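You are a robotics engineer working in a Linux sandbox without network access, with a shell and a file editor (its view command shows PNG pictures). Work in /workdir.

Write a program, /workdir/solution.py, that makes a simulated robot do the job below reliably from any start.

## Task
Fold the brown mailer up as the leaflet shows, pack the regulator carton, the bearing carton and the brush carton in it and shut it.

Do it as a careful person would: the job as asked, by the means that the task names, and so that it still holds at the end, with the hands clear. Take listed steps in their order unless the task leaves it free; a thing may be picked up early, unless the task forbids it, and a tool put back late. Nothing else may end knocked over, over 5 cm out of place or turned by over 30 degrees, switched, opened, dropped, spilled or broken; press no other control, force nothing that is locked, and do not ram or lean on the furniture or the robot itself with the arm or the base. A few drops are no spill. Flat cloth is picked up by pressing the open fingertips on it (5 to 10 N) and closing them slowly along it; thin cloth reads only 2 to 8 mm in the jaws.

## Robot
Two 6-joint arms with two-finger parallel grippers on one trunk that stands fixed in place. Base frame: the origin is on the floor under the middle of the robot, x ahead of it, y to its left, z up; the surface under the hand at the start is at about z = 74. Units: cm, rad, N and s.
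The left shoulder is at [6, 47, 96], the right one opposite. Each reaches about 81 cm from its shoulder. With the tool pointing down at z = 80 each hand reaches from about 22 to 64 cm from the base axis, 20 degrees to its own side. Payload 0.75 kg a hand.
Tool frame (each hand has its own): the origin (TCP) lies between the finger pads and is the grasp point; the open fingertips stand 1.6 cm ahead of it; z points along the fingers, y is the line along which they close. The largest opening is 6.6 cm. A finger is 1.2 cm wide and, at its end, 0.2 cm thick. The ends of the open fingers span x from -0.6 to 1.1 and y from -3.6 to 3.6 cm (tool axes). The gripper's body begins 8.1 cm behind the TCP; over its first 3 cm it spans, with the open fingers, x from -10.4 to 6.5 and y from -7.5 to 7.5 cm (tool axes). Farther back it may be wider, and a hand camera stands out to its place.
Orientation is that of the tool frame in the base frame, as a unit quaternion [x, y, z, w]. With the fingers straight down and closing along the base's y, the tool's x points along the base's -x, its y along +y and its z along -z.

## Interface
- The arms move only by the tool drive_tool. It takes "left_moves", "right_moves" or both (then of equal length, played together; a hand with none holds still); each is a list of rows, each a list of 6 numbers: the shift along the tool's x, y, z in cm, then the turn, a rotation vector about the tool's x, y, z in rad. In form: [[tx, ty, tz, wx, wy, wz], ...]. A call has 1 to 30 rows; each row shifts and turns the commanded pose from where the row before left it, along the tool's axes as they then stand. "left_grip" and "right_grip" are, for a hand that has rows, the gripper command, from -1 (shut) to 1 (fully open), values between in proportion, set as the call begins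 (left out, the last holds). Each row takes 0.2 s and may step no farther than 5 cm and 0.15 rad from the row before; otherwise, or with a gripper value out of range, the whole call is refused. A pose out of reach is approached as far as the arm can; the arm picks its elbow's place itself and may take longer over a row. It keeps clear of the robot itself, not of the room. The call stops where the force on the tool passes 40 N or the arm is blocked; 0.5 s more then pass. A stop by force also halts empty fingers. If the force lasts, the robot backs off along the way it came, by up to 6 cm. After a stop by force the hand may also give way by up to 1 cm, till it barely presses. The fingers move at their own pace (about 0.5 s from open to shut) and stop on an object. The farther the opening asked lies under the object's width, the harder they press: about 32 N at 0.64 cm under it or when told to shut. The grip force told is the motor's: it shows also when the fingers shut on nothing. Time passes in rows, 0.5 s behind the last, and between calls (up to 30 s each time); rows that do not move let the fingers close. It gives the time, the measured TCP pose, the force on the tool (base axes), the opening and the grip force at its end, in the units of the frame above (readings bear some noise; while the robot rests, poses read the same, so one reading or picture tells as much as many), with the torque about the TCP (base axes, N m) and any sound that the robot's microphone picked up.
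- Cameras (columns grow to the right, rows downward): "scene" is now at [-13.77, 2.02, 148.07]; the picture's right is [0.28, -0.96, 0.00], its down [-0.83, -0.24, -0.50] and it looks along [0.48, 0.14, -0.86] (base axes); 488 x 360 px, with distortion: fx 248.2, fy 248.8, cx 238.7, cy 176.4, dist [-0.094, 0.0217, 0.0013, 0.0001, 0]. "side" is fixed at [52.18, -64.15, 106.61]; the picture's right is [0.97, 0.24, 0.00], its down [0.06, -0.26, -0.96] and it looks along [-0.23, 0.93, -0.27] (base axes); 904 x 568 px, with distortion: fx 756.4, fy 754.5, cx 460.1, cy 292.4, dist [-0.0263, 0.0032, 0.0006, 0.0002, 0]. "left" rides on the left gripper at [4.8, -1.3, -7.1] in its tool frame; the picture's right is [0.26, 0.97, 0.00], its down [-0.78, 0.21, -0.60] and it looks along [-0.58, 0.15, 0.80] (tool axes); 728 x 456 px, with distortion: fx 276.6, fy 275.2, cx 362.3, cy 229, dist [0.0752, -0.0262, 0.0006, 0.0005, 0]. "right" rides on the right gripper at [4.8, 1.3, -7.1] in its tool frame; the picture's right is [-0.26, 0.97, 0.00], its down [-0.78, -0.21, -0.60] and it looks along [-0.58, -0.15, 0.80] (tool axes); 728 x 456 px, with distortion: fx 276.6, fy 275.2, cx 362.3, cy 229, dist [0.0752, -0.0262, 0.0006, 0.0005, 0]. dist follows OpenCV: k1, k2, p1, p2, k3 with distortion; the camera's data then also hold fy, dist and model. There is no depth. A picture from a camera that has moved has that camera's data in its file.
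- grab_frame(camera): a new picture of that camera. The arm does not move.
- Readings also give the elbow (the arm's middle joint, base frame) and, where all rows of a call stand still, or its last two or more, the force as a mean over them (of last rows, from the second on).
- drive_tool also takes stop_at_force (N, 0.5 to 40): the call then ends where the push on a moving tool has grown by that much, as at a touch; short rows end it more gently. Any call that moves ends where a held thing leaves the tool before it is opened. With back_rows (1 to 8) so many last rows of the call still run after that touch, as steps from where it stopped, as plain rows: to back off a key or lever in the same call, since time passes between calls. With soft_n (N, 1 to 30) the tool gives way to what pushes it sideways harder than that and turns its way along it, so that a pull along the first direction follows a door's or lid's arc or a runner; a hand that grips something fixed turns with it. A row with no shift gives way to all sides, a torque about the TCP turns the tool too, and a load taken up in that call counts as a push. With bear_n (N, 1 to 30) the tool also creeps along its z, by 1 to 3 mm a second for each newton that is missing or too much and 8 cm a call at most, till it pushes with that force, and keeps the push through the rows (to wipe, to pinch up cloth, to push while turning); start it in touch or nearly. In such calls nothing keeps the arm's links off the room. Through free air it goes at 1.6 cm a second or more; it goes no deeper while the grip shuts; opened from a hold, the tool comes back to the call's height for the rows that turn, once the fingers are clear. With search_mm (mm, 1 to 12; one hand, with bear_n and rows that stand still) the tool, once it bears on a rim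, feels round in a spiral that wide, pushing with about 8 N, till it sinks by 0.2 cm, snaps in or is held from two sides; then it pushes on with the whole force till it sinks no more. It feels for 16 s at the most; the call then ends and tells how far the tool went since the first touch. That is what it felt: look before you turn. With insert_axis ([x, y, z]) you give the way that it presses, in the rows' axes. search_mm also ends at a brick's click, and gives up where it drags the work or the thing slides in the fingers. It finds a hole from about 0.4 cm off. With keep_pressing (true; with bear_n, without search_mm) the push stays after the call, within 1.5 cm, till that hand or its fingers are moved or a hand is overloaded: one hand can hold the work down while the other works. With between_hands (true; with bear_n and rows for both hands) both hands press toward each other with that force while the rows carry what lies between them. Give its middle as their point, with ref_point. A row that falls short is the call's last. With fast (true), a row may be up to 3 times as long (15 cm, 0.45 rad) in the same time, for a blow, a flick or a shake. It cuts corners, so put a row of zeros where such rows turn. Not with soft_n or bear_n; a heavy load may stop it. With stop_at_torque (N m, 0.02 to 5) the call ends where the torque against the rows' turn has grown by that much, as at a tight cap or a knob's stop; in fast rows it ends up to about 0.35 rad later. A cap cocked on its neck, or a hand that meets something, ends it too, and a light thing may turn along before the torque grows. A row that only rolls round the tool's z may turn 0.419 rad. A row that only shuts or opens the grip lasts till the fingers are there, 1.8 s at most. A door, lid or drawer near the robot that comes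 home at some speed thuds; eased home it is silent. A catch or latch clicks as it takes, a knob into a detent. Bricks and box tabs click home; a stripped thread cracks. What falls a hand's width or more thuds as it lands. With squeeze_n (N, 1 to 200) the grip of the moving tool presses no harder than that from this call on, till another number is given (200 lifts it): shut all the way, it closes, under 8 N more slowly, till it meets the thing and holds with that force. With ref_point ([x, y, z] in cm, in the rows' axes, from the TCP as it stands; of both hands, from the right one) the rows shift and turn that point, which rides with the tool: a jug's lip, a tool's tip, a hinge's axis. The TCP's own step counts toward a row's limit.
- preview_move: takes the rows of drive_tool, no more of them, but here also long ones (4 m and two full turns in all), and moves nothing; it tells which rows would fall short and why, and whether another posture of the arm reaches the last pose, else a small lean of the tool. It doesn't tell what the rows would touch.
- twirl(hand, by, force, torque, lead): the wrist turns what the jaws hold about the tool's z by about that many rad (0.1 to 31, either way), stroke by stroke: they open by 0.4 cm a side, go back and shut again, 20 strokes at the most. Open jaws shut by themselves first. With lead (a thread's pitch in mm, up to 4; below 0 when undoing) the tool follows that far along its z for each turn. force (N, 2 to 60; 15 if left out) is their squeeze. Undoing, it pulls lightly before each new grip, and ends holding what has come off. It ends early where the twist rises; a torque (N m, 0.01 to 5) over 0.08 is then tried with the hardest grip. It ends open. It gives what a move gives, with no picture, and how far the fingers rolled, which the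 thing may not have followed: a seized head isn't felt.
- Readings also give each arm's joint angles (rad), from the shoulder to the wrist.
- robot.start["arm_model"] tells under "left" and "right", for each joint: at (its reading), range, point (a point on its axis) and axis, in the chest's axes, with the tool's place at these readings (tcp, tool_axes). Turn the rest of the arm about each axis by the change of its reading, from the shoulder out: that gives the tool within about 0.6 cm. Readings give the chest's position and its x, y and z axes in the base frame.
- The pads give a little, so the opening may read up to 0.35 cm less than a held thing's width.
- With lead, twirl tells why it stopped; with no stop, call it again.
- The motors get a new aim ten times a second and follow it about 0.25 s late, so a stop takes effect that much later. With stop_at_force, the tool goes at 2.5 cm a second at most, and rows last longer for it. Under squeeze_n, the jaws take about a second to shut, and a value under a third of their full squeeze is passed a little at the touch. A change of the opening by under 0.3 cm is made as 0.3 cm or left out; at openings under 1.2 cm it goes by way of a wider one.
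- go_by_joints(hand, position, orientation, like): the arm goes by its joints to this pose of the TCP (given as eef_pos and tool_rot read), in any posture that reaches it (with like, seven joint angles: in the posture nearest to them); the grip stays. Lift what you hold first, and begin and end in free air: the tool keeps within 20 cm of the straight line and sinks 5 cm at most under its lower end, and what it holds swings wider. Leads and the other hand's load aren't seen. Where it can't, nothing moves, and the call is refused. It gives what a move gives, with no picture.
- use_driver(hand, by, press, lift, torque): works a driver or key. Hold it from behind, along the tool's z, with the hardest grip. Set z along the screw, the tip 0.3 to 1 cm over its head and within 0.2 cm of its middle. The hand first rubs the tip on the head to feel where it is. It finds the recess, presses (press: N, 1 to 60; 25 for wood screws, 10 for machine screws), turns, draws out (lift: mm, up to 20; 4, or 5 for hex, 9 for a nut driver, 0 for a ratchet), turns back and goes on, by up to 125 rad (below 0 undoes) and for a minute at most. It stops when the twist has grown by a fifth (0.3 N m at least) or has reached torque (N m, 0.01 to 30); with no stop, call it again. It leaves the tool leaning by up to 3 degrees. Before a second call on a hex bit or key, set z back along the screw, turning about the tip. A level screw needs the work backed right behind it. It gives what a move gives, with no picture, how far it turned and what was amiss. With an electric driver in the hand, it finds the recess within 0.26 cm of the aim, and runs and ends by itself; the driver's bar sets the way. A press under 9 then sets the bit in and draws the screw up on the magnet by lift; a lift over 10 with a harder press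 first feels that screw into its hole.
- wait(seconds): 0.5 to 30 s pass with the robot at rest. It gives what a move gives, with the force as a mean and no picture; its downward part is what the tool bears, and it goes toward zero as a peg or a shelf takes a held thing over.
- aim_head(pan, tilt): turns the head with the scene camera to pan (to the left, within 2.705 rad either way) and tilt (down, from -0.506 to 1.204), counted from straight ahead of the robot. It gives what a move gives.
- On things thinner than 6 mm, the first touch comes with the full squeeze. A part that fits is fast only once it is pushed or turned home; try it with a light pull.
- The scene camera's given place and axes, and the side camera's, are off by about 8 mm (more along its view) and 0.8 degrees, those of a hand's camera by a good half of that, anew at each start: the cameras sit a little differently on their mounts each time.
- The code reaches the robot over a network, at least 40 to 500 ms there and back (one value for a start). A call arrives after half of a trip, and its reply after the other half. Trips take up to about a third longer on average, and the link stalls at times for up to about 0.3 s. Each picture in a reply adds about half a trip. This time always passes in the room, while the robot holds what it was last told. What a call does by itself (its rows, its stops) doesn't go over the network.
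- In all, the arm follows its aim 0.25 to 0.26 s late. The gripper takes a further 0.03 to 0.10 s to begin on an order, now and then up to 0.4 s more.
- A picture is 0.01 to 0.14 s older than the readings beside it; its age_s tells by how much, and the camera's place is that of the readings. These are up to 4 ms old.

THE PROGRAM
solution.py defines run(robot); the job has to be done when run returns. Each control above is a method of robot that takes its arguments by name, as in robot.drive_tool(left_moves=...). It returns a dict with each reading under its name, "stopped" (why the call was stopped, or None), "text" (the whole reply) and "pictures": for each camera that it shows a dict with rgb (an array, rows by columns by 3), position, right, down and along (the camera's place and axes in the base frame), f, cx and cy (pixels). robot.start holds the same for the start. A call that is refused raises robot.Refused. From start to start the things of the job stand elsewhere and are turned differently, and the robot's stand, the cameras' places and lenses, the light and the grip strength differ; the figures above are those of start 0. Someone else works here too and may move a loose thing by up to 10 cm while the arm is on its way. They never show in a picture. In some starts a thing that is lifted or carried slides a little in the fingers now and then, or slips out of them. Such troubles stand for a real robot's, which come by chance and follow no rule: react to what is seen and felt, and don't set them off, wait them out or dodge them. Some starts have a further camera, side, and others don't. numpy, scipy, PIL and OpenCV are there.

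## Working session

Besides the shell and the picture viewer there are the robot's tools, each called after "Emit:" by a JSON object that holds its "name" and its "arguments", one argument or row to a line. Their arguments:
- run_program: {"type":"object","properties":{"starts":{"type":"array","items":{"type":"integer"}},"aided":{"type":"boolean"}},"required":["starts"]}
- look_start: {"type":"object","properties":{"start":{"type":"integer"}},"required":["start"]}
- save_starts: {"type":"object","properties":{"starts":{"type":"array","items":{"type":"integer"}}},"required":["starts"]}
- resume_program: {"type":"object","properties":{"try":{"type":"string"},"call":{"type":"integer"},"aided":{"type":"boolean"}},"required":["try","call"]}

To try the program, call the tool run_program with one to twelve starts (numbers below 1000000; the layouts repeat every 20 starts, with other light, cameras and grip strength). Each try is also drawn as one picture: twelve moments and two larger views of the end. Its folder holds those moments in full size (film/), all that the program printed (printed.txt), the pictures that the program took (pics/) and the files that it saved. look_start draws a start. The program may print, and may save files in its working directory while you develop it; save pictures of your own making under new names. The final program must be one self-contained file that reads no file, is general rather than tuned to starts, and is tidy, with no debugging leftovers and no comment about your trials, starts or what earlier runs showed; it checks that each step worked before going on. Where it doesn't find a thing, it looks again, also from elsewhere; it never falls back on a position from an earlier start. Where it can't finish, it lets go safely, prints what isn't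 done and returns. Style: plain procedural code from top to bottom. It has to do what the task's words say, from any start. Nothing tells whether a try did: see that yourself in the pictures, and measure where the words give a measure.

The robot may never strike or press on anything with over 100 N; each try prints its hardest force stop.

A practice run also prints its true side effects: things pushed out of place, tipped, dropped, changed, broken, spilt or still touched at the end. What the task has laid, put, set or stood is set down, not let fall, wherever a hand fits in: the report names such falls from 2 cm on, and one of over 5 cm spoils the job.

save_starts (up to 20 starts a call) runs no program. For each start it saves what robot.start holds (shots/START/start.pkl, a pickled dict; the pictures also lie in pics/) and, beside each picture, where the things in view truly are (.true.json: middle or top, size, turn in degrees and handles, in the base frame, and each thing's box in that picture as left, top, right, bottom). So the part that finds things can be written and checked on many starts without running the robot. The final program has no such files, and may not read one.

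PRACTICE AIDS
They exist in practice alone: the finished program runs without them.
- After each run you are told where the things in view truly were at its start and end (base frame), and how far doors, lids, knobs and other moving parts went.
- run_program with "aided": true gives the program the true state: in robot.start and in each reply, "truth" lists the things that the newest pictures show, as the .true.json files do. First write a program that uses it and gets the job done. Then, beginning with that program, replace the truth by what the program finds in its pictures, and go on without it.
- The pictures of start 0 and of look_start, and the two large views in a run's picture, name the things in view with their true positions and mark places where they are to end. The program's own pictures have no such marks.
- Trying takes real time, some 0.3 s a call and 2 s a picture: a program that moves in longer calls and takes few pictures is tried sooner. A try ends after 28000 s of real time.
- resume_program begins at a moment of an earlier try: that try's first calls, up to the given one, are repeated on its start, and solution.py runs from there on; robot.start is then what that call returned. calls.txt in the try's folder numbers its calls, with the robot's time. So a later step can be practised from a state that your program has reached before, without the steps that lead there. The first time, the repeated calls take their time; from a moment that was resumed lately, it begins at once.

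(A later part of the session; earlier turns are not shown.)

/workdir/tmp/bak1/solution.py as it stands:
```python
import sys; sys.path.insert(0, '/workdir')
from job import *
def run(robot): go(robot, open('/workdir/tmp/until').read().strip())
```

View /workdir/tmp/a.png

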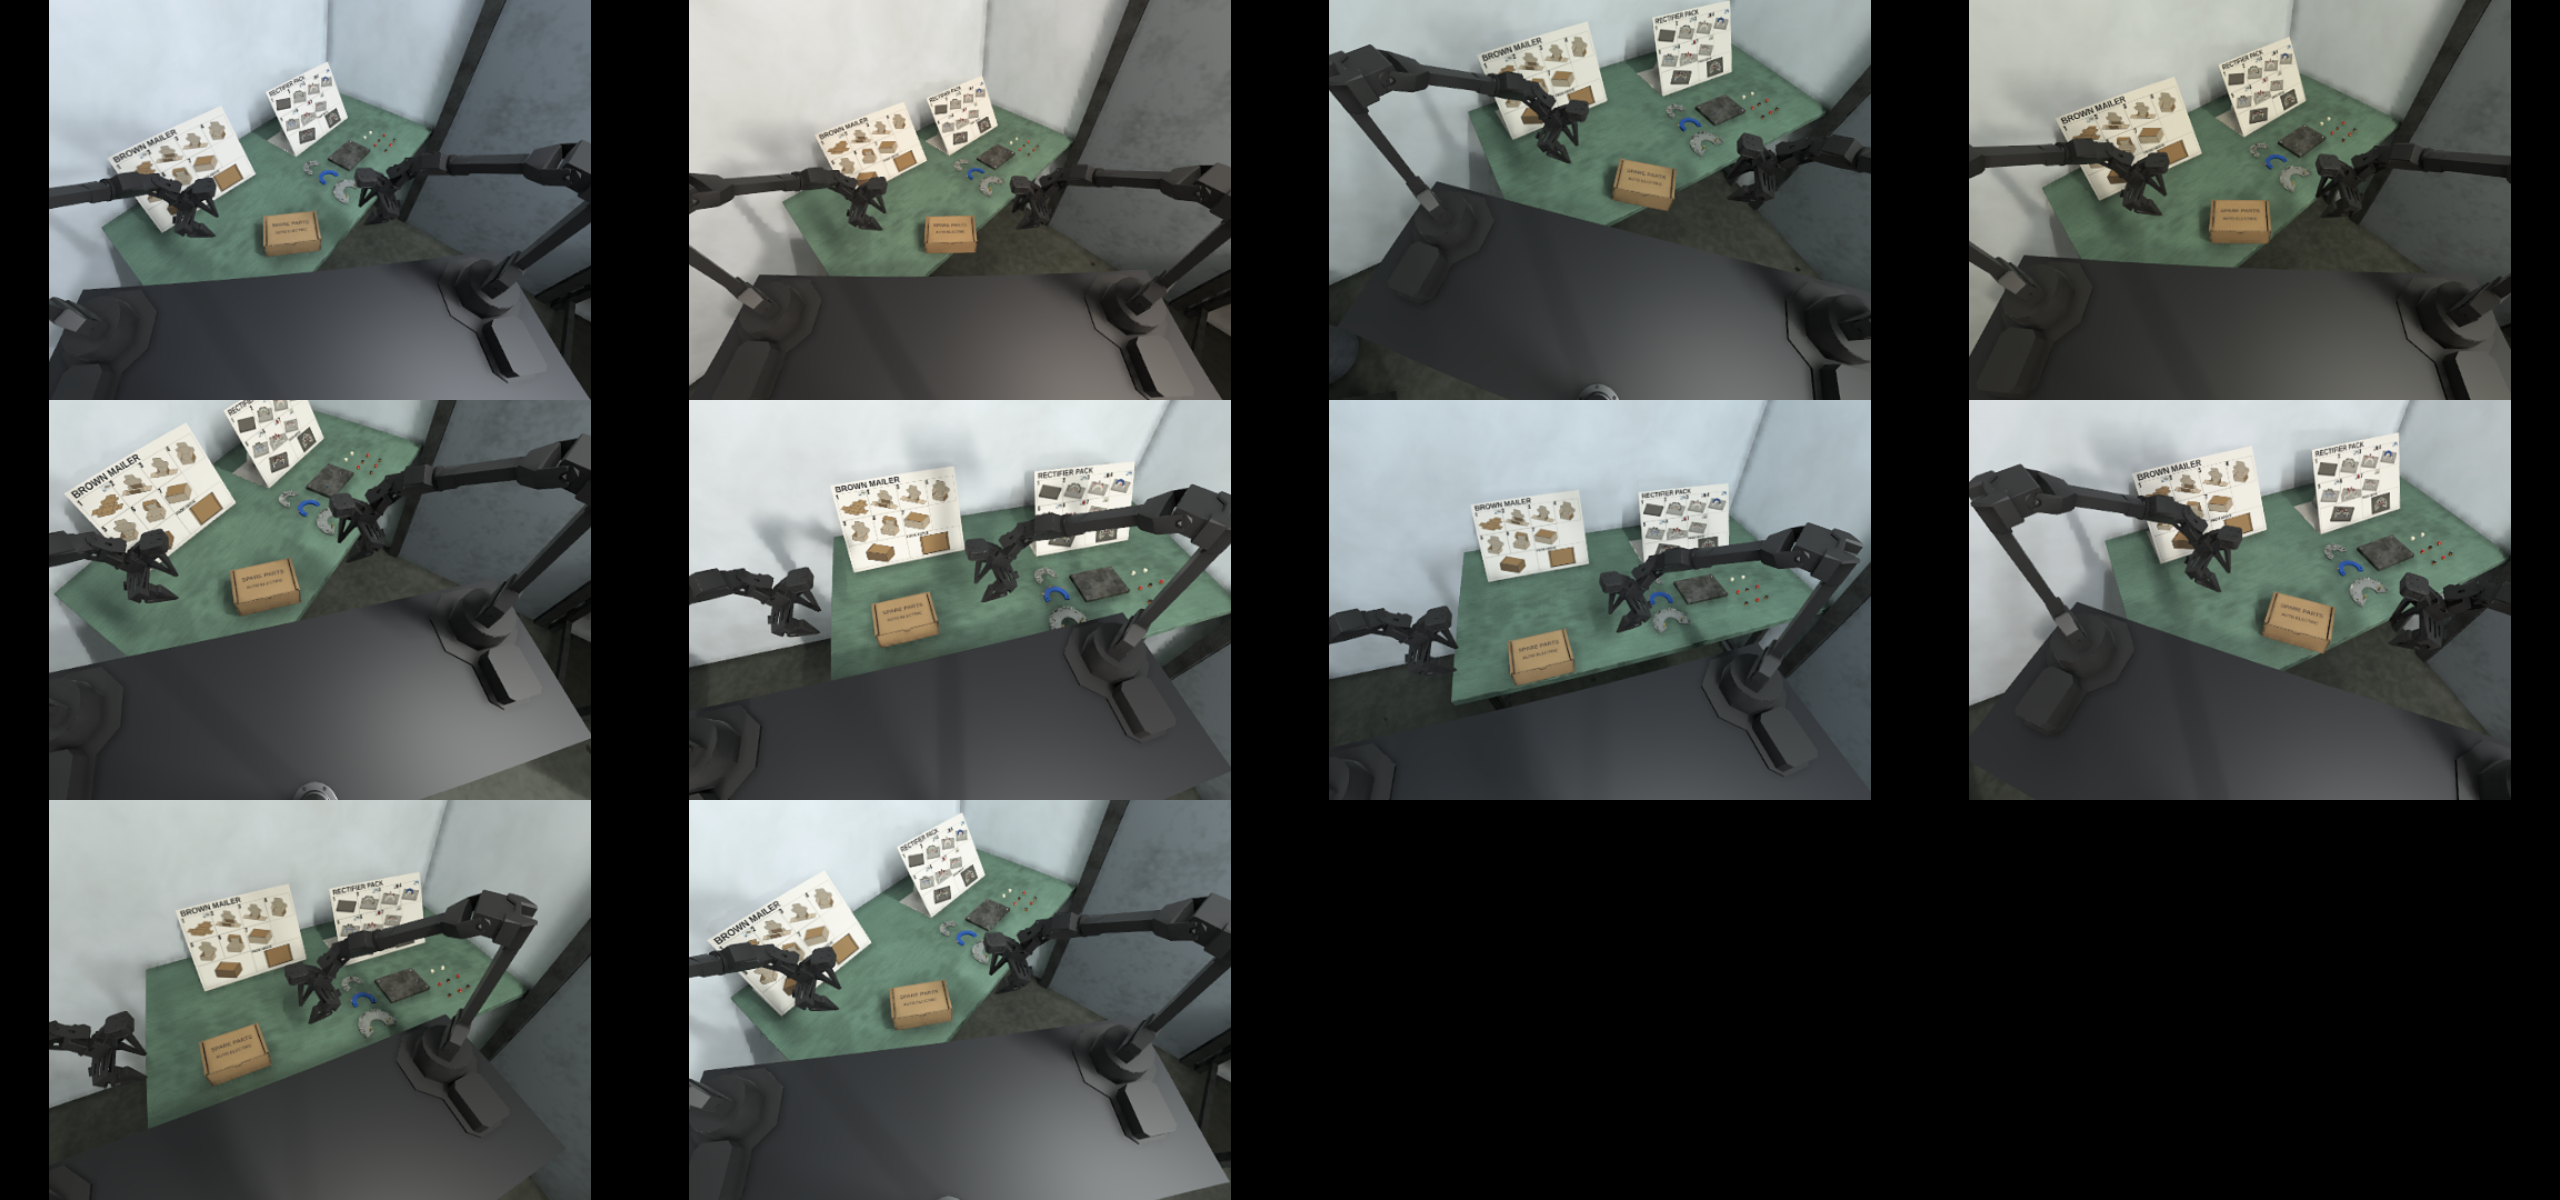

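```bash
cd /workdir && cmp mailer.py solution.py
```

```text
(no output)
```

Emit:
{"name": "run_program", "arguments": {
  "starts": [201,203,205,207,211,215,216,217,218,219]
}}

```text
start 201: the program ran to its end; ended at 1178 s after 548 calls; force stops 0; side effects: none; picture: runs/089_start201/film.png
truly, at the start (base frame, cm): brown mailer middle [26.4, 20.6, 74.1], turned -35.0 degrees; regulator carton middle [51.1, 1.4, 75.0], turned -86.0 degrees; brown mailer inside top [26.6, 21.0, 74.3], turned -35.0 degrees; bearing carton middle [33.4, -9.2, 74.8], turned -171.0 degrees; brush carton middle [57.8, 17.3, 74.8], turned -51.0 degrees; brown mailer lid middle [36.8, 35.4, 74.1], turned to -0.0 degrees (shut 90.0, open 0.0); brown mailer back wall middle [31.7, 28.1, 74.1], turned to -0.0 degrees (shut 90.0, open 0.0); brown mailer left lid wing middle [28.4, 41.3, 74.1], turned to 0.0 degrees (shut 90.0, open 0.0); brown mailer tuck flap middle [41.7, 42.4, 74.1], turned to -0.0 degrees (shut 90.0, open 0.0); brown mailer right lid wing middle [45.2, 29.5, 74.1], turned to 0.0 degrees (shut 90.0, open 0.0); brown mailer left back ear middle [22.6, 34.3, 74.1], turned to 0.0 degrees (shut 90.0, open 0.0); brown mailer right back ear middle [40.6, 21.6, 74.1], turned to 0.0 degrees (shut 90.0, open 0.0); brown mailer right front ear middle [30.3, 7.0, 74.1], turned to -0.0 degrees (shut 90.0, open 0.0); brown mailer right inner wall middle [42.6, 9.3, 74.1], turned to 0.0 degrees (shut 90.0, open 0.0); brown mailer left outer wall middle [16.3, 27.7, 74.1], turned to -0.0 degrees (shut 90.0, open 0.0); brown mailer right wall top middle [39.6, 11.4, 74.1], turned to 0.0 degrees (shut 90.0, open 0.0)
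truly, at the end (base frame, cm): brown mailer middle [34.9, 1.3, 74.1], turned -88.0 degrees; regulator carton middle [34.1, 4.2, 75.3], turned 1.0 degrees; brown mailer inside top [35.3, 1.3, 74.3], turned -88.0 degrees; bearing carton middle [33.2, 4.8, 77.1], turned 2.0 degrees; brush carton middle [33.8, -2.1, 75.1], turned -179.0 degrees; brown mailer left wall top middle [34.6, 9.8, 81.1], turned to 80.2 degrees (shut 90.0, open 0.0); brown mailer right wall top middle [35.2, -7.2, 81.1], turned to 79.8 degrees (shut 90.0, open 0.0); brown mailer right front ear middle [32.0, -7.3, 77.5], turned to 89.5 degrees (shut 90.0, open 0.0); brown mailer left outer wall middle [34.6, 10.2, 77.6], turned to 89.7 degrees (shut 90.0, open 0.0); brown mailer right outer wall middle [35.2, -7.5, 77.6], turned to 89.7 degrees (shut 90.0, open 0.0); brown mailer left front ear middle [31.4, 9.7, 77.5], turned to 89.5 degrees (shut 90.0, open 0.0); brown mailer left inner wall middle [34.6, 9.4, 77.8], turned to 99.1 degrees (shut 90.0, open 0.0); brown mailer right inner wall middle [35.2, -6.8, 77.8], turned to 99.5 degrees (shut 90.0, open 0.0); brown mailer left lid wing middle [34.8, 8.9, 78.3], turned to 91.8 degrees (shut 90.0, open 0.0); brown mailer right lid wing middle [35.4, -6.4, 78.3], turned to 89.6 degrees (shut 90.0, open 0.0); brown mailer left back ear middle [37.7, 9.9, 77.4], turned to 89.5 degrees (shut 90.0, open 0.0)
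truly, parts that move: brown mailer lid turns from 90 (shut) to 0 (open) degrees: -0 at the start, -1.2 to 91.5 on the way, 91.5 at the end; brown mailer back wall turns from 90 (shut) to 0 (open) degrees: -0 at the start, -0.1 to 157.4 on the way, 90.3 at the end; brown mailer left lid wing turns from 90 (shut) to 0 (open) degrees: 0 at the start, -14.3 to 172 on the way, 91.8 at the end; brown mailer tuck flap turns from 90 (shut) to 0 (open) degrees: -0 at the start, -15.4 to 118.3 on the way, 88.1 at the end; brown mailer right lid wing turns from 90 (shut) to 0 (open) degrees: 0 at the start, 0 to 172 on the way, 89.6 at the end; brown mailer left back ear turns from 90 (shut) to 0 (open) degrees: 0 at the start, -56.2 to 167.6 on the way, 89.5 at the end; brown mailer right back ear turns from 90 (shut) to 0 (open) degrees: 0 at the start, -56.2 to 155.5 on the way, 89.5 at the end; brown mailer right front ear turns from 90 (shut) to 0 (open) degrees: -0 at the start, -17.3 to 153.7 on the way, 89.5 at the end
The mailer is folded, packed and shut.

start 203: the program ran to its end; ended at 1059 s after 534 calls; force stops 0; side effects: none; picture: runs/089_start203/film.png
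truly, at the start (base frame, cm): brown mailer middle [32.4, 7.3, 74.1], turned -48.0 degrees; regulator carton middle [37.9, -12.2, 75.0], turned 140.0 degrees; brown mailer inside top [32.7, 7.6, 74.3], turned -48.0 degrees; bearing carton middle [55.8, -2.6, 74.8], turned -137.0 degrees; brush carton middle [64.7, 9.8, 74.8], turned -62.0 degrees; brown mailer back wall middle [39.1, 13.4, 74.1], turned to -0.0 degrees (shut 90.0, open 0.0); brown mailer left back ear middle [31.7, 21.5, 74.1], turned to 0.0 degrees (shut 90.0, open 0.0); brown mailer left lid wing middle [39.0, 27.0, 74.1], turned to 0.0 degrees (shut 90.0, open 0.0); brown mailer lid middle [45.8, 19.4, 74.1], turned to -0.0 degrees (shut 90.0, open 0.0); brown mailer right front ear middle [33.0, -6.8, 74.1], turned to -0.0 degrees (shut 90.0, open 0.0); brown mailer left outer wall middle [24.2, 16.5, 74.1], turned to -0.0 degrees (shut 90.0, open 0.0); brown mailer front wall middle [25.6, 1.3, 74.1], turned to 0.0 degrees (shut 90.0, open 0.0); brown mailer left wall top middle [21.6, 19.3, 74.1], turned to 0.0 degrees (shut 90.0, open 0.0); brown mailer right back ear middle [46.4, 5.1, 74.1], turned to 0.0 degrees (shut 90.0, open 0.0); brown mailer tuck flap middle [52.2, 25.1, 74.1], turned to -0.0 degrees (shut 90.0, open 0.0); brown mailer right lid wing middle [52.6, 11.7, 74.1], turned to 0.0 degrees (shut 90.0, open 0.0)
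truly, at the end (base frame, cm): brown mailer middle [34.1, 0.9, 74.1], turned -90.0 degrees; regulator carton middle [34.3, 4.0, 75.3], turned -1.0 degrees; brown mailer inside top [34.5, 0.9, 74.3], turned -90.0 degrees; bearing carton middle [34.0, 4.7, 77.1], turned 0.0 degrees; brush carton middle [33.3, -2.3, 75.1], turned 0.0 degrees; brown mailer right wall top middle [34.2, -7.6, 81.1], turned to 80.7 degrees (shut 90.0, open 0.0); brown mailer left wall top middle [34.1, 9.5, 81.1], turned to 80.1 degrees (shut 90.0, open 0.0); brown mailer right front ear middle [31.0, -7.6, 77.5], turned to 89.5 degrees (shut 90.0, open 0.0); brown mailer right outer wall middle [34.2, -7.9, 77.6], turned to 89.7 degrees (shut 90.0, open 0.0); brown mailer left outer wall middle [34.1, 9.8, 77.6], turned to 89.7 degrees (shut 90.0, open 0.0); brown mailer right inner wall middle [34.2, -7.2, 77.8], turned to 98.7 degrees (shut 90.0, open 0.0); brown mailer right lid wing middle [34.3, -6.8, 78.3], turned to 89.3 degrees (shut 90.0, open 0.0); brown mailer left front ear middle [30.9, 9.4, 77.5], turned to 89.5 degrees (shut 90.0, open 0.0); brown mailer left lid wing middle [34.3, 8.7, 78.3], turned to 89.2 degrees (shut 90.0, open 0.0); brown mailer left inner wall middle [34.1, 9.1, 77.8], turned to 99.3 degrees (shut 90.0, open 0.0); brown mailer right back ear middle [37.3, -7.6, 77.4], turned to 89.5 degrees (shut 90.0, open 0.0)
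truly, parts that move: brown mailer back wall turns from 90 (shut) to 0 (open) degrees: -0 at the start, -0.1 to 161.2 on the way, 90 at the end; brown mailer left back ear turns from 90 (shut) to 0 (open) degrees: 0 at the start, -69.6 to 170.5 on the way, 89.5 at the end; brown mailer left lid wing turns from 90 (shut) to 0 (open) degrees: 0 at the start, -16.4 to 171.2 on the way, 89.2 at the end; brown mailer lid turns from 90 (shut) to 0 (open) degrees: -0 at the start, -0.9 to 91.5 on the way, 91.5 at the end; brown mailer right front ear turns from 90 (shut) to 0 (open) degrees: -0 at the start, -23.8 to 152.6 on the way, 89.5 at the end; brown mailer left outer wall turns from 90 (shut) to 0 (open) degrees: -0 at the start, -0.1 to 90.4 on the way, 89.7 at the end; brown mailer front wall turns from 90 (shut) to 0 (open) degrees: 0 at the start, 0 to 148.2 on the way, 89.3 at the end; brown mailer left wall top turns from 90 (shut) to 0 (open) degrees: 0 at the start, -3.2 to 95.2 on the way, 80.1 at the end
The mailer is folded, packed and shut.

start 205: the program ran to its end; ended at 1109 s after 527 calls; force stops 0; side effects: none; picture: runs/089_start205/film.png
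truly, at the start (base frame, cm): brown mailer middle [26.2, 22.2, 74.1], turned -41.0 degrees; regulator carton middle [42.6, -5.6, 75.0], turned 65.0 degrees; brown mailer inside top [26.4, 22.5, 74.3], turned -41.0 degrees; bearing carton middle [51.6, 10.5, 74.8], turned 58.0 degrees; brush carton middle [59.7, 5.3, 74.8], turned 2.0 degrees; brown mailer lid middle [37.9, 35.9, 74.1], turned to -0.0 degrees (shut 90.0, open 0.0); brown mailer tuck flap middle [43.5, 42.4, 74.1], turned to -0.0 degrees (shut 90.0, open 0.0); brown mailer left lid wing middle [30.1, 42.6, 74.1], turned to 0.0 degrees (shut 90.0, open 0.0); brown mailer back wall middle [32.1, 29.2, 74.1], turned to -0.0 degrees (shut 90.0, open 0.0); brown mailer right lid wing middle [45.7, 29.2, 74.1], turned to 0.0 degrees (shut 90.0, open 0.0); brown mailer left back ear middle [23.6, 36.2, 74.1], turned to 0.0 degrees (shut 90.0, open 0.0); mailer leaflet middle [59.9, 46.4, 87.3], turned -40.0 degrees; brown mailer right back ear middle [40.4, 21.9, 74.1], turned to 0.0 degrees (shut 90.0, open 0.0); brown mailer left outer wall middle [16.8, 30.2, 74.1], turned to -0.0 degrees (shut 90.0, open 0.0); brown mailer right front ear middle [28.7, 8.3, 74.1], turned to -0.0 degrees (shut 90.0, open 0.0); brown mailer right outer wall middle [35.5, 14.2, 74.1], turned to -0.0 degrees (shut 90.0, open 0.0)
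truly, at the end (base frame, cm): brown mailer middle [36.3, 1.4, 74.1], turned -88.0 degrees; regulator carton middle [36.6, 4.2, 75.3], turned 2.0 degrees; brown mailer inside top [36.7, 1.4, 74.3], turned -88.0 degrees; bearing carton middle [34.9, 5.0, 77.1], turned 1.0 degrees; brush carton middle [35.5, -2.0, 75.1], turned -175.0 degrees; brown mailer left wall top middle [36.0, 9.9, 81.1], turned to 80.0 degrees (shut 90.0, open 0.0); brown mailer right wall top middle [36.6, -7.1, 81.0], turned to 92.4 degrees (shut 90.0, open 0.0); brown mailer left outer wall middle [36.0, 10.2, 77.6], turned to 89.7 degrees (shut 90.0, open 0.0); brown mailer left front ear middle [32.9, 9.8, 77.5], turned to 89.5 degrees (shut 90.0, open 0.0); brown mailer right outer wall middle [36.6, -7.5, 77.6], turned to 89.6 degrees (shut 90.0, open 0.0); brown mailer left inner wall middle [36.0, 9.5, 77.8], turned to 99.4 degrees (shut 90.0, open 0.0); brown mailer right front ear middle [33.4, -7.2, 77.5], turned to 89.5 degrees (shut 90.0, open 0.0); brown mailer left lid wing middle [36.2, 9.0, 78.3], turned to 91.1 degrees (shut 90.0, open 0.0); brown mailer right lid wing middle [36.7, -6.3, 78.3], turned to 89.5 degrees (shut 90.0, open 0.0); brown mailer right inner wall middle [36.5, -6.8, 77.6], turned to 87.0 degrees (shut 90.0, open 0.0); brown mailer left back ear middle [39.1, 10.0, 77.4], turned to 89.5 degrees (shut 90.0, open 0.0)
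truly, parts that move: brown mailer lid turns from 90 (shut) to 0 (open) degrees: -0 at the start, -1.4 to 91.5 on the way, 91.5 at the end; brown mailer tuck flap turns from 90 (shut) to 0 (open) degrees: -0 at the start, -16.5 to 117.8 on the way, 88.1 at the end; brown mailer left lid wing turns from 90 (shut) to 0 (open) degrees: 0 at the start, -15.2 to 172 on the way, 91.1 at the end; brown mailer back wall turns from 90 (shut) to 0 (open) degrees: -0 at the start, -0.1 to 158 on the way, 89.6 at the end; brown mailer right lid wing turns from 90 (shut) to 0 (open) degrees: 0 at the start, -0.2 to 172 on the way, 89.5 at the end; brown mailer left back ear turns from 90 (shut) to 0 (open) degrees: 0 at the start, -58 to 171 on the way, 89.5 at the end; brown mailer right back ear turns from 90 (shut) to 0 (open) degrees: 0 at the start, -58 to 155 on the way, 89.5 at the end; brown mailer left outer wall turns from 90 (shut) to 0 (open) degrees: -0 at the start, -0.1 to 90.4 on the way, 89.7 at the end
The mailer is folded, packed and shut.

start 207: the program ran to its end; ended at 1080 s after 500 calls; force stops 0; side effects: none; picture: runs/089_start207/film.png
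truly, at the start (base frame, cm): brown mailer middle [36.2, 25.0, 74.1], turned -10.0 degrees; regulator carton middle [49.5, -8.2, 75.0], turned -120.0 degrees; brown mailer inside top [36.2, 25.4, 74.3], turned -10.0 degrees; bearing carton middle [51.2, 5.7, 74.8], turned 133.0 degrees; brush carton middle [61.4, 5.6, 74.8], turned -12.0 degrees; brown mailer back wall middle [37.7, 34.0, 74.1], turned to -0.0 degrees (shut 90.0, open 0.0); brown mailer left back ear middle [26.8, 35.7, 74.1], turned to 0.0 degrees (shut 90.0, open 0.0); brown mailer left outer wall middle [24.0, 27.1, 74.1], turned to -0.0 degrees (shut 90.0, open 0.0); brown mailer front wall middle [34.6, 16.1, 74.1], turned to 0.0 degrees (shut 90.0, open 0.0); brown mailer right back ear middle [48.5, 32.0, 74.1], turned to 0.0 degrees (shut 90.0, open 0.0); brown mailer right outer wall middle [48.3, 23.0, 74.1], turned to -0.0 degrees (shut 90.0, open 0.0); brown mailer lid middle [39.2, 42.8, 74.1], turned to -0.0 degrees (shut 90.0, open 0.0); brown mailer left wall top middle [20.3, 27.7, 74.1], turned to 0.0 degrees (shut 90.0, open 0.0); brown mailer left front ear middle [23.8, 18.0, 74.1], turned to -0.0 degrees (shut 90.0, open 0.0); brown mailer right front ear middle [45.5, 14.3, 74.1], turned to -0.0 degrees (shut 90.0, open 0.0); brown mailer right wall top middle [52.0, 22.3, 74.1], turned to 0.0 degrees (shut 90.0, open 0.0)
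truly, at the end (base frame, cm): brown mailer middle [36.4, 2.0, 74.1], turned -91.0 degrees; regulator carton middle [36.6, 4.8, 75.3], turned -2.0 degrees; brown mailer inside top [36.8, 2.0, 74.3], turned -91.0 degrees; bearing carton middle [36.8, 5.5, 77.1], turned 0.0 degrees; brush carton middle [36.3, -1.3, 75.1], turned 180.0 degrees; brown mailer left wall top middle [36.5, 10.5, 81.1], turned to 79.9 degrees (shut 90.0, open 0.0); brown mailer right wall top middle [36.3, -6.5, 81.1], turned to 79.4 degrees (shut 90.0, open 0.0); brown mailer left outer wall middle [36.5, 10.8, 77.6], turned to 89.7 degrees (shut 90.0, open 0.0); brown mailer left front ear middle [33.3, 10.5, 77.5], turned to 89.5 degrees (shut 90.0, open 0.0); brown mailer right outer wall middle [36.3, -6.9, 77.6], turned to 89.7 degrees (shut 90.0, open 0.0); brown mailer left lid wing middle [36.7, 9.7, 78.3], turned to 89.2 degrees (shut 90.0, open 0.0); brown mailer left inner wall middle [36.5, 10.1, 77.8], turned to 99.4 degrees (shut 90.0, open 0.0); brown mailer right front ear middle [33.2, -6.5, 77.5], turned to 89.5 degrees (shut 90.0, open 0.0); brown mailer right inner wall middle [36.3, -6.2, 77.8], turned to 99.9 degrees (shut 90.0, open 0.0); brown mailer right lid wing middle [36.5, -5.8, 78.3], turned to 89.3 degrees (shut 90.0, open 0.0); brown mailer left back ear middle [39.6, 10.5, 77.4], turned to 89.5 degrees (shut 90.0, open 0.0)
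truly, parts that move: brown mailer back wall turns from 90 (shut) to 0 (open) degrees: -0 at the start, -0 to 157.2 on the way, 89.5 at the end; brown mailer left back ear turns from 90 (shut) to 0 (open) degrees: 0 at the start, -56 to 171.9 on the way, 89.5 at the end; brown mailer left outer wall turns from 90 (shut) to 0 (open) degrees: -0 at the start, -0.9 to 90.3 on the way, 89.7 at the end; brown mailer front wall turns from 90 (shut) to 0 (open) degrees: 0 at the start, 0 to 148.2 on the way, 89.3 at the end; brown mailer right back ear turns from 90 (shut) to 0 (open) degrees: 0 at the start, -56 to 157.5 on the way, 89.5 at the end; brown mailer right outer wall turns from 90 (shut) to 0 (open) degrees: -0 at the start, -0.6 to 90.4 on the way, 89.7 at the end; brown mailer lid turns from 90 (shut) to 0 (open) degrees: -0 at the start, -1.5 to 91.5 on the way, 91.5 at the end; brown mailer left wall top turns from 90 (shut) to 0 (open) degrees: 0 at the start, -3.1 to 94.3 on the way, 79.9 at the end
The mailer is folded, packed and shut.

start 211: the program ran to its end; ended at 1160 s after 537 calls; force stops 0; side effects: none; picture: runs/089_start211/film.png
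truly, at the start (base frame, cm): brown mailer middle [30.3, 10.2, 74.1], turned -29.0 degrees; regulator carton middle [43.8, -11.4, 75.0], turned 117.0 degrees; brown mailer inside top [30.5, 10.6, 74.3], turned -29.0 degrees; bearing carton middle [57.2, -2.3, 74.8], turned 34.0 degrees; brush carton middle [55.5, 11.1, 74.8], turned -56.0 degrees; brown mailer lid middle [39.0, 26.0, 74.1], turned to -0.0 degrees (shut 90.0, open 0.0); brown mailer back wall middle [34.7, 18.2, 74.1], turned to -0.0 degrees (shut 90.0, open 0.0); brown mailer left lid wing middle [30.0, 31.0, 74.1], turned to 0.0 degrees (shut 90.0, open 0.0); brown mailer right lid wing middle [48.0, 21.1, 74.1], turned to 0.0 degrees (shut 90.0, open 0.0); brown mailer tuck flap middle [43.2, 33.5, 74.1], turned to -0.0 degrees (shut 90.0, open 0.0); brown mailer left back ear middle [25.0, 23.4, 74.1], turned to 0.0 degrees (shut 90.0, open 0.0); brown mailer right back ear middle [44.3, 12.8, 74.1], turned to 0.0 degrees (shut 90.0, open 0.0); brown mailer right front ear middle [35.6, -2.9, 74.1], turned to -0.0 degrees (shut 90.0, open 0.0); brown mailer front wall middle [25.9, 2.3, 74.1], turned to 0.0 degrees (shut 90.0, open 0.0); mailer leaflet middle [62.3, 38.5, 87.3], turned -45.0 degrees; brown mailer left outer wall middle [19.5, 16.2, 74.1], turned to -0.0 degrees (shut 90.0, open 0.0)
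truly, at the end (base frame, cm): brown mailer middle [34.8, 2.5, 74.1], turned -86.0 degrees; regulator carton middle [34.7, 5.5, 75.3], turned 4.0 degrees; brown mailer inside top [35.2, 2.5, 74.3], turned -86.0 degrees; bearing carton middle [34.2, 6.3, 77.1], turned -176.0 degrees; brush carton middle [34.8, -0.7, 75.1], turned -177.0 degrees; brown mailer right wall top middle [35.4, -6.0, 81.1], turned to 80.0 degrees (shut 90.0, open 0.0); brown mailer left wall top middle [34.3, 11.0, 81.1], turned to 80.8 degrees (shut 90.0, open 0.0); brown mailer right front ear middle [32.2, -6.2, 77.5], turned to 89.5 degrees (shut 90.0, open 0.0); brown mailer right outer wall middle [35.4, -6.4, 77.6], turned to 89.7 degrees (shut 90.0, open 0.0); brown mailer left outer wall middle [34.3, 11.3, 77.6], turned to 89.7 degrees (shut 90.0, open 0.0); brown mailer right inner wall middle [35.3, -5.7, 77.8], turned to 99.3 degrees (shut 90.0, open 0.0); brown mailer right lid wing middle [35.5, -5.2, 78.3], turned to 89.8 degrees (shut 90.0, open 0.0); brown mailer left front ear middle [31.1, 10.7, 77.5], turned to 89.5 degrees (shut 90.0, open 0.0); brown mailer left inner wall middle [34.3, 10.6, 77.8], turned to 98.5 degrees (shut 90.0, open 0.0); brown mailer left lid wing middle [34.5, 10.1, 78.3], turned to 91.1 degrees (shut 90.0, open 0.0); brown mailer right back ear middle [38.4, -5.8, 77.4], turned to 89.5 degrees (shut 90.0, open 0.0)
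truly, parts that move: brown mailer lid turns from 90 (shut) to 0 (open) degrees: -0 at the start, -1.7 to 91.5 on the way, 91.5 at the end; brown mailer back wall turns from 90 (shut) to 0 (open) degrees: -0 at the start, -0.1 to 156.8 on the way, 90 at the end; brown mailer left lid wing turns from 90 (shut) to 0 (open) degrees: 0 at the start, -16.2 to 170.6 on the way, 91.1 at the end; brown mailer right lid wing turns from 90 (shut) to 0 (open) degrees: 0 at the start, -0.2 to 172 on the way, 89.8 at the end; brown mailer tuck flap turns from 90 (shut) to 0 (open) degrees: -0 at the start, -14.1 to 119 on the way, 88.1 at the end; brown mailer left back ear turns from 90 (shut) to 0 (open) degrees: 0 at the start, -54.6 to 169.8 on the way, 89.5 at the end; brown mailer right back ear turns from 90 (shut) to 0 (open) degrees: 0 at the start, -54.6 to 161.1 on the way, 89.5 at the end; brown mailer right front ear turns from 90 (shut) to 0 (open) degrees: -0 at the start, -22.1 to 152.9 on the way, 89.5 at the end
The mailer is folded, packed and shut.

start 215: the program ran to its end; ended at 938 s after 464 calls; force stops 0; side effects: none; picture: runs/089_start215/film.png
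truly, at the start (base frame, cm): brown mailer middle [31.1, 2.8, 74.1], turned -92.0 degrees; regulator carton middle [24.9, -29.9, 75.0], turned 90.0 degrees; brown mailer inside top [31.5, 2.8, 74.3], turned -92.0 degrees; bearing carton middle [40.4, -29.4, 74.8], turned -38.0 degrees; brush carton middle [50.4, -17.2, 74.8], turned 179.0 degrees; brown mailer back wall middle [40.2, 2.4, 74.1], turned to -0.0 degrees (shut 90.0, open 0.0); brown mailer left back ear middle [40.5, 13.4, 74.1], turned to 0.0 degrees (shut 90.0, open 0.0); brown mailer left outer wall middle [31.6, 15.1, 74.1], turned to -0.0 degrees (shut 90.0, open 0.0); brown mailer left wall top middle [31.7, 18.9, 74.1], turned to 0.0 degrees (shut 90.0, open 0.0); brown mailer front wall middle [22.0, 3.2, 74.1], turned to 0.0 degrees (shut 90.0, open 0.0); brown mailer left front ear middle [22.6, 14.1, 74.1], turned to -0.0 degrees (shut 90.0, open 0.0); brown mailer lid middle [49.1, 2.1, 74.1], turned to -0.0 degrees (shut 90.0, open 0.0); brown mailer right back ear middle [39.6, -8.6, 74.1], turned to 0.0 degrees (shut 90.0, open 0.0); brown mailer left lid wing middle [49.5, 12.3, 74.1], turned to 0.0 degrees (shut 90.0, open 0.0); brown mailer right outer wall middle [30.6, -9.5, 74.1], turned to -0.0 degrees (shut 90.0, open 0.0); brown mailer left inner wall middle [31.9, 22.6, 74.1], turned to 0.0 degrees (shut 90.0, open 0.0)
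truly, at the end (base frame, cm): brown mailer middle [34.3, 1.6, 74.1], turned -89.0 degrees; regulator carton middle [34.3, 4.0, 75.3], turned -176.0 degrees; brown mailer inside top [34.7, 1.6, 74.3], turned -89.0 degrees; bearing carton middle [32.9, 5.0, 77.1], turned 1.0 degrees; brush carton middle [33.4, -2.3, 75.1], turned 2.0 degrees; brown mailer left wall top middle [34.1, 10.1, 81.1], turned to 80.5 degrees (shut 90.0, open 0.0); brown mailer right wall top middle [34.4, -6.9, 81.1], turned to 79.7 degrees (shut 90.0, open 0.0); brown mailer right outer wall middle [34.4, -7.2, 77.6], turned to 89.7 degrees (shut 90.0, open 0.0); brown mailer left outer wall middle [34.1, 10.5, 77.6], turned to 89.7 degrees (shut 90.0, open 0.0); brown mailer right front ear middle [31.2, -6.9, 77.5], turned to 89.5 degrees (shut 90.0, open 0.0); brown mailer left front ear middle [31.0, 10.1, 77.5], turned to 89.5 degrees (shut 90.0, open 0.0); brown mailer right inner wall middle [34.4, -6.5, 77.8], turned to 99.6 degrees (shut 90.0, open 0.0); brown mailer left inner wall middle [34.1, 9.7, 77.8], turned to 98.8 degrees (shut 90.0, open 0.0); brown mailer left lid wing middle [34.3, 9.3, 78.3], turned to 91.0 degrees (shut 90.0, open 0.0); brown mailer right lid wing middle [34.5, -6.0, 78.3], turned to 91.7 degrees (shut 90.0, open 0.0); brown mailer left back ear middle [37.2, 10.2, 77.4], turned to 89.5 degrees (shut 90.0, open 0.0)
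truly, parts that move: brown mailer back wall turns from 90 (shut) to 0 (open) degrees: -0 at the start, -0.2 to 155.8 on the way, 89.9 at the end; brown mailer left back ear turns from 90 (shut) to 0 (open) degrees: 0 at the start, -51.1 to 171 on the way, 89.5 at the end; brown mailer left outer wall turns from 90 (shut) to 0 (open) degrees: -0 at the start, -0.8 to 90.4 on the way, 89.7 at the end; brown mailer left wall top turns from 90 (shut) to 0 (open) degrees: 0 at the start, -3.2 to 96.5 on the way, 80.5 at the end; brown mailer front wall turns from 90 (shut) to 0 (open) degrees: 0 at the start, 0 to 147.9 on the way, 89.3 at the end; brown mailer left front ear turns from 90 (shut) to 0 (open) degrees: -0 at the start, -23.2 to 165.1 on the way, 89.5 at the end; brown mailer lid turns from 90 (shut) to 0 (open) degrees: -0 at the start, -0.6 to 91.5 on the way, 91.5 at the end; brown mailer right back ear turns from 90 (shut) to 0 (open) degrees: 0 at the start, -51.1 to 158.6 on the way, 89.5 at the end
The mailer is folded, packed and shut.

start 216: the program ran to its end; ended at 1150 s after 496 calls; force stops 0; side effects: none; picture: runs/089_start216/film.png
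truly, at the start (base frame, cm): brown mailer middle [28.6, 14.0, 74.1], turned -39.0 degrees; regulator carton middle [41.3, -14.3, 75.0], turned 127.0 degrees; brown mailer inside top [28.8, 14.3, 74.3], turned -39.0 degrees; bearing carton middle [55.4, 17.5, 74.8], turned 67.0 degrees; brush carton middle [59.9, -2.5, 74.8], turned 12.0 degrees; brown mailer tuck flap middle [45.2, 34.8, 74.1], turned to -0.0 degrees (shut 90.0, open 0.0); mailer leaflet middle [66.1, 32.8, 87.3], turned -46.0 degrees; brown mailer lid middle [39.9, 28.1, 74.1], turned to -0.0 degrees (shut 90.0, open 0.0); brown mailer left lid wing middle [31.8, 34.5, 74.1], turned to 0.0 degrees (shut 90.0, open 0.0); brown mailer right front ear middle [31.5, 0.1, 74.1], turned to -0.0 degrees (shut 90.0, open 0.0); brown mailer right lid wing middle [47.8, 21.6, 74.1], turned to 0.0 degrees (shut 90.0, open 0.0); brown mailer front wall middle [22.9, 6.9, 74.1], turned to 0.0 degrees (shut 90.0, open 0.0); brown mailer back wall middle [34.3, 21.1, 74.1], turned to -0.0 degrees (shut 90.0, open 0.0); brown mailer right outer wall middle [38.2, 6.3, 74.1], turned to -0.0 degrees (shut 90.0, open 0.0); brown mailer right wall top middle [41.1, 3.9, 74.1], turned to 0.0 degrees (shut 90.0, open 0.0); brown mailer right inner wall middle [44.0, 1.6, 74.1], turned to 0.0 degrees (shut 90.0, open 0.0)
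truly, at the end (base frame, cm): brown mailer middle [34.8, 1.8, 74.1], turned -88.0 degrees; regulator carton middle [34.7, 4.8, 75.3], turned 4.0 degrees; brown mailer inside top [35.2, 1.8, 74.3], turned -88.0 degrees; bearing carton middle [33.9, 5.4, 77.1], turned 2.0 degrees; brush carton middle [34.9, -2.0, 75.1], turned -176.0 degrees; brown mailer right wall top middle [35.1, -6.7, 81.1], turned to 80.0 degrees (shut 90.0, open 0.0); brown mailer left wall top middle [34.4, 10.3, 81.1], turned to 80.6 degrees (shut 90.0, open 0.0); brown mailer right front ear middle [31.9, -6.9, 77.5], turned to 89.5 degrees (shut 90.0, open 0.0); brown mailer right outer wall middle [35.1, -7.1, 77.6], turned to 89.7 degrees (shut 90.0, open 0.0); brown mailer left outer wall middle [34.4, 10.6, 77.6], turned to 89.7 degrees (shut 90.0, open 0.0); brown mailer right inner wall middle [35.1, -6.4, 77.8], turned to 99.3 degrees (shut 90.0, open 0.0); brown mailer right lid wing middle [35.2, -5.9, 78.3], turned to 89.9 degrees (shut 90.0, open 0.0); brown mailer left front ear middle [31.3, 10.1, 77.5], turned to 89.5 degrees (shut 90.0, open 0.0); brown mailer left inner wall middle [34.4, 9.9, 77.8], turned to 98.7 degrees (shut 90.0, open 0.0); brown mailer left lid wing middle [34.6, 9.4, 78.3], turned to 92.0 degrees (shut 90.0, open 0.0); brown mailer left back ear middle [37.5, 10.4, 77.4], turned to 89.5 degrees (shut 90.0, open 0.0)
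truly, parts that move: brown mailer tuck flap turns from 90 (shut) to 0 (open) degrees: -0 at the start, -16 to 117.4 on the way, 88.1 at the end; brown mailer lid turns from 90 (shut) to 0 (open) degrees: -0 at the start, -0.7 to 91.5 on the way, 91.5 at the end; brown mailer left lid wing turns from 90 (shut) to 0 (open) degrees: 0 at the start, -17.5 to 170.9 on the way, 92 at the end; brown mailer right front ear turns from 90 (shut) to 0 (open) degrees: -0 at the start, -19.5 to 152.8 on the way, 89.5 at the end; brown mailer right lid wing turns from 90 (shut) to 0 (open) degrees: 0 at the start, 0 to 172 on the way, 89.9 at the end; brown mailer front wall turns from 90 (shut) to 0 (open) degrees: 0 at the start, 0 to 146.2 on the way, 89.4 at the end; brown mailer back wall turns from 90 (shut) to 0 (open) degrees: -0 at the start, -0.1 to 156.7 on the way, 90 at the end; brown mailer right outer wall turns from 90 (shut) to 0 (open) degrees: -0 at the start, -0.8 to 90.3 on the way, 89.7 at the end
The mailer is folded, packed and shut.

start 217: the program ran to its end; ended at 1027 s after 501 calls; force stops 0; side effects: none; picture: runs/089_start217/film.png
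truly, at the start (base frame, cm): brown mailer middle [27.7, 19.4, 74.1], turned -67.0 degrees; regulator carton middle [49.1, -7.1, 75.0], turned 27.0 degrees; brown mailer inside top [28.1, 19.5, 74.3], turned -67.0 degrees; bearing carton middle [65.1, 17.7, 74.8], turned -55.0 degrees; brush carton middle [50.8, 7.5, 74.8], turned -35.0 degrees; brown mailer right inner wall middle [35.4, 1.1, 74.1], turned to 0.0 degrees (shut 90.0, open 0.0); brown mailer right wall top middle [34.0, 4.5, 74.1], turned to 0.0 degrees (shut 90.0, open 0.0); brown mailer right outer wall middle [32.5, 8.0, 74.1], turned to -0.0 degrees (shut 90.0, open 0.0); brown mailer right front ear middle [23.7, 5.7, 74.1], turned to -0.0 degrees (shut 90.0, open 0.0); brown mailer right back ear middle [40.3, 12.7, 74.1], turned to 0.0 degrees (shut 90.0, open 0.0); brown mailer left back ear middle [31.8, 33.0, 74.1], turned to 0.0 degrees (shut 90.0, open 0.0); brown mailer left outer wall middle [23.0, 30.7, 74.1], turned to -0.0 degrees (shut 90.0, open 0.0); brown mailer back wall middle [36.2, 22.9, 74.1], turned to -0.0 degrees (shut 90.0, open 0.0); brown mailer left lid wing middle [40.4, 35.8, 74.1], turned to 0.0 degrees (shut 90.0, open 0.0); brown mailer left wall top middle [21.5, 34.2, 74.1], turned to 0.0 degrees (shut 90.0, open 0.0); brown mailer lid middle [44.4, 26.3, 74.1], turned to -0.0 degrees (shut 90.0, open 0.0)
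truly, at the end (base frame, cm): brown mailer middle [36.1, 1.4, 74.1], turned -89.0 degrees; regulator carton middle [36.4, 3.9, 75.3], turned 3.0 degrees; brown mailer inside top [36.5, 1.4, 74.3], turned -89.0 degrees; bearing carton middle [35.5, 4.8, 77.1], turned -179.0 degrees; brush carton middle [34.7, -2.3, 75.1], turned 3.0 degrees; brown mailer left wall top middle [35.9, 9.9, 81.1], turned to 79.7 degrees (shut 90.0, open 0.0); brown mailer right wall top middle [36.2, -7.1, 81.1], turned to 79.4 degrees (shut 90.0, open 0.0); brown mailer left outer wall middle [35.9, 10.2, 77.6], turned to 89.7 degrees (shut 90.0, open 0.0); brown mailer left front ear middle [32.8, 9.8, 77.5], turned to 89.5 degrees (shut 90.0, open 0.0); brown mailer right outer wall middle [36.2, -7.5, 77.6], turned to 89.7 degrees (shut 90.0, open 0.0); brown mailer left inner wall middle [35.9, 9.5, 77.8], turned to 99.6 degrees (shut 90.0, open 0.0); brown mailer left lid wing middle [36.1, 9.1, 78.3], turned to 90.1 degrees (shut 90.0, open 0.0); brown mailer right front ear middle [33.1, -7.2, 77.5], turned to 89.5 degrees (shut 90.0, open 0.0); brown mailer right inner wall middle [36.2, -6.8, 77.8], turned to 99.9 degrees (shut 90.0, open 0.0); brown mailer right lid wing middle [36.4, -6.3, 78.3], turned to 89.4 degrees (shut 90.0, open 0.0); brown mailer left back ear middle [39.0, 9.9, 77.4], turned to 89.5 degrees (shut 90.0, open 0.0)
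truly, parts that move: brown mailer right inner wall turns from 90 (shut) to 0 (open) degrees: 0 at the start, 0 to 111.2 on the way, 99.9 at the end; brown mailer right wall top turns from 90 (shut) to 0 (open) degrees: 0 at the start, -3.2 to 91.2 on the way, 79.4 at the end; brown mailer right outer wall turns from 90 (shut) to 0 (open) degrees: -0 at the start, -2.7 to 90.3 on the way, 89.7 at the end; brown mailer right front ear turns from 90 (shut) to 0 (open) degrees: -0 at the start, -22.8 to 153.8 on the way, 89.5 at the end; brown mailer right back ear turns from 90 (shut) to 0 (open) degrees: 0 at the start, -54.7 to 158.3 on the way, 89.5 at the end; brown mailer left back ear turns from 90 (shut) to 0 (open) degrees: 0 at the start, -54.7 to 169.1 on the way, 89.5 at the end; brown mailer left outer wall turns from 90 (shut) to 0 (open) degrees: -0 at the start, -0.8 to 90.3 on the way, 89.7 at the end; brown mailer back wall turns from 90 (shut) to 0 (open) degrees: -0 at the start, -0.1 to 157.1 on the way, 89.5 at the end
The mailer is folded, packed and shut.

start 218: the program ran to its end; ended at 1163 s after 528 calls; force stops 0; side effects: none; picture: runs/089_start218/film.png
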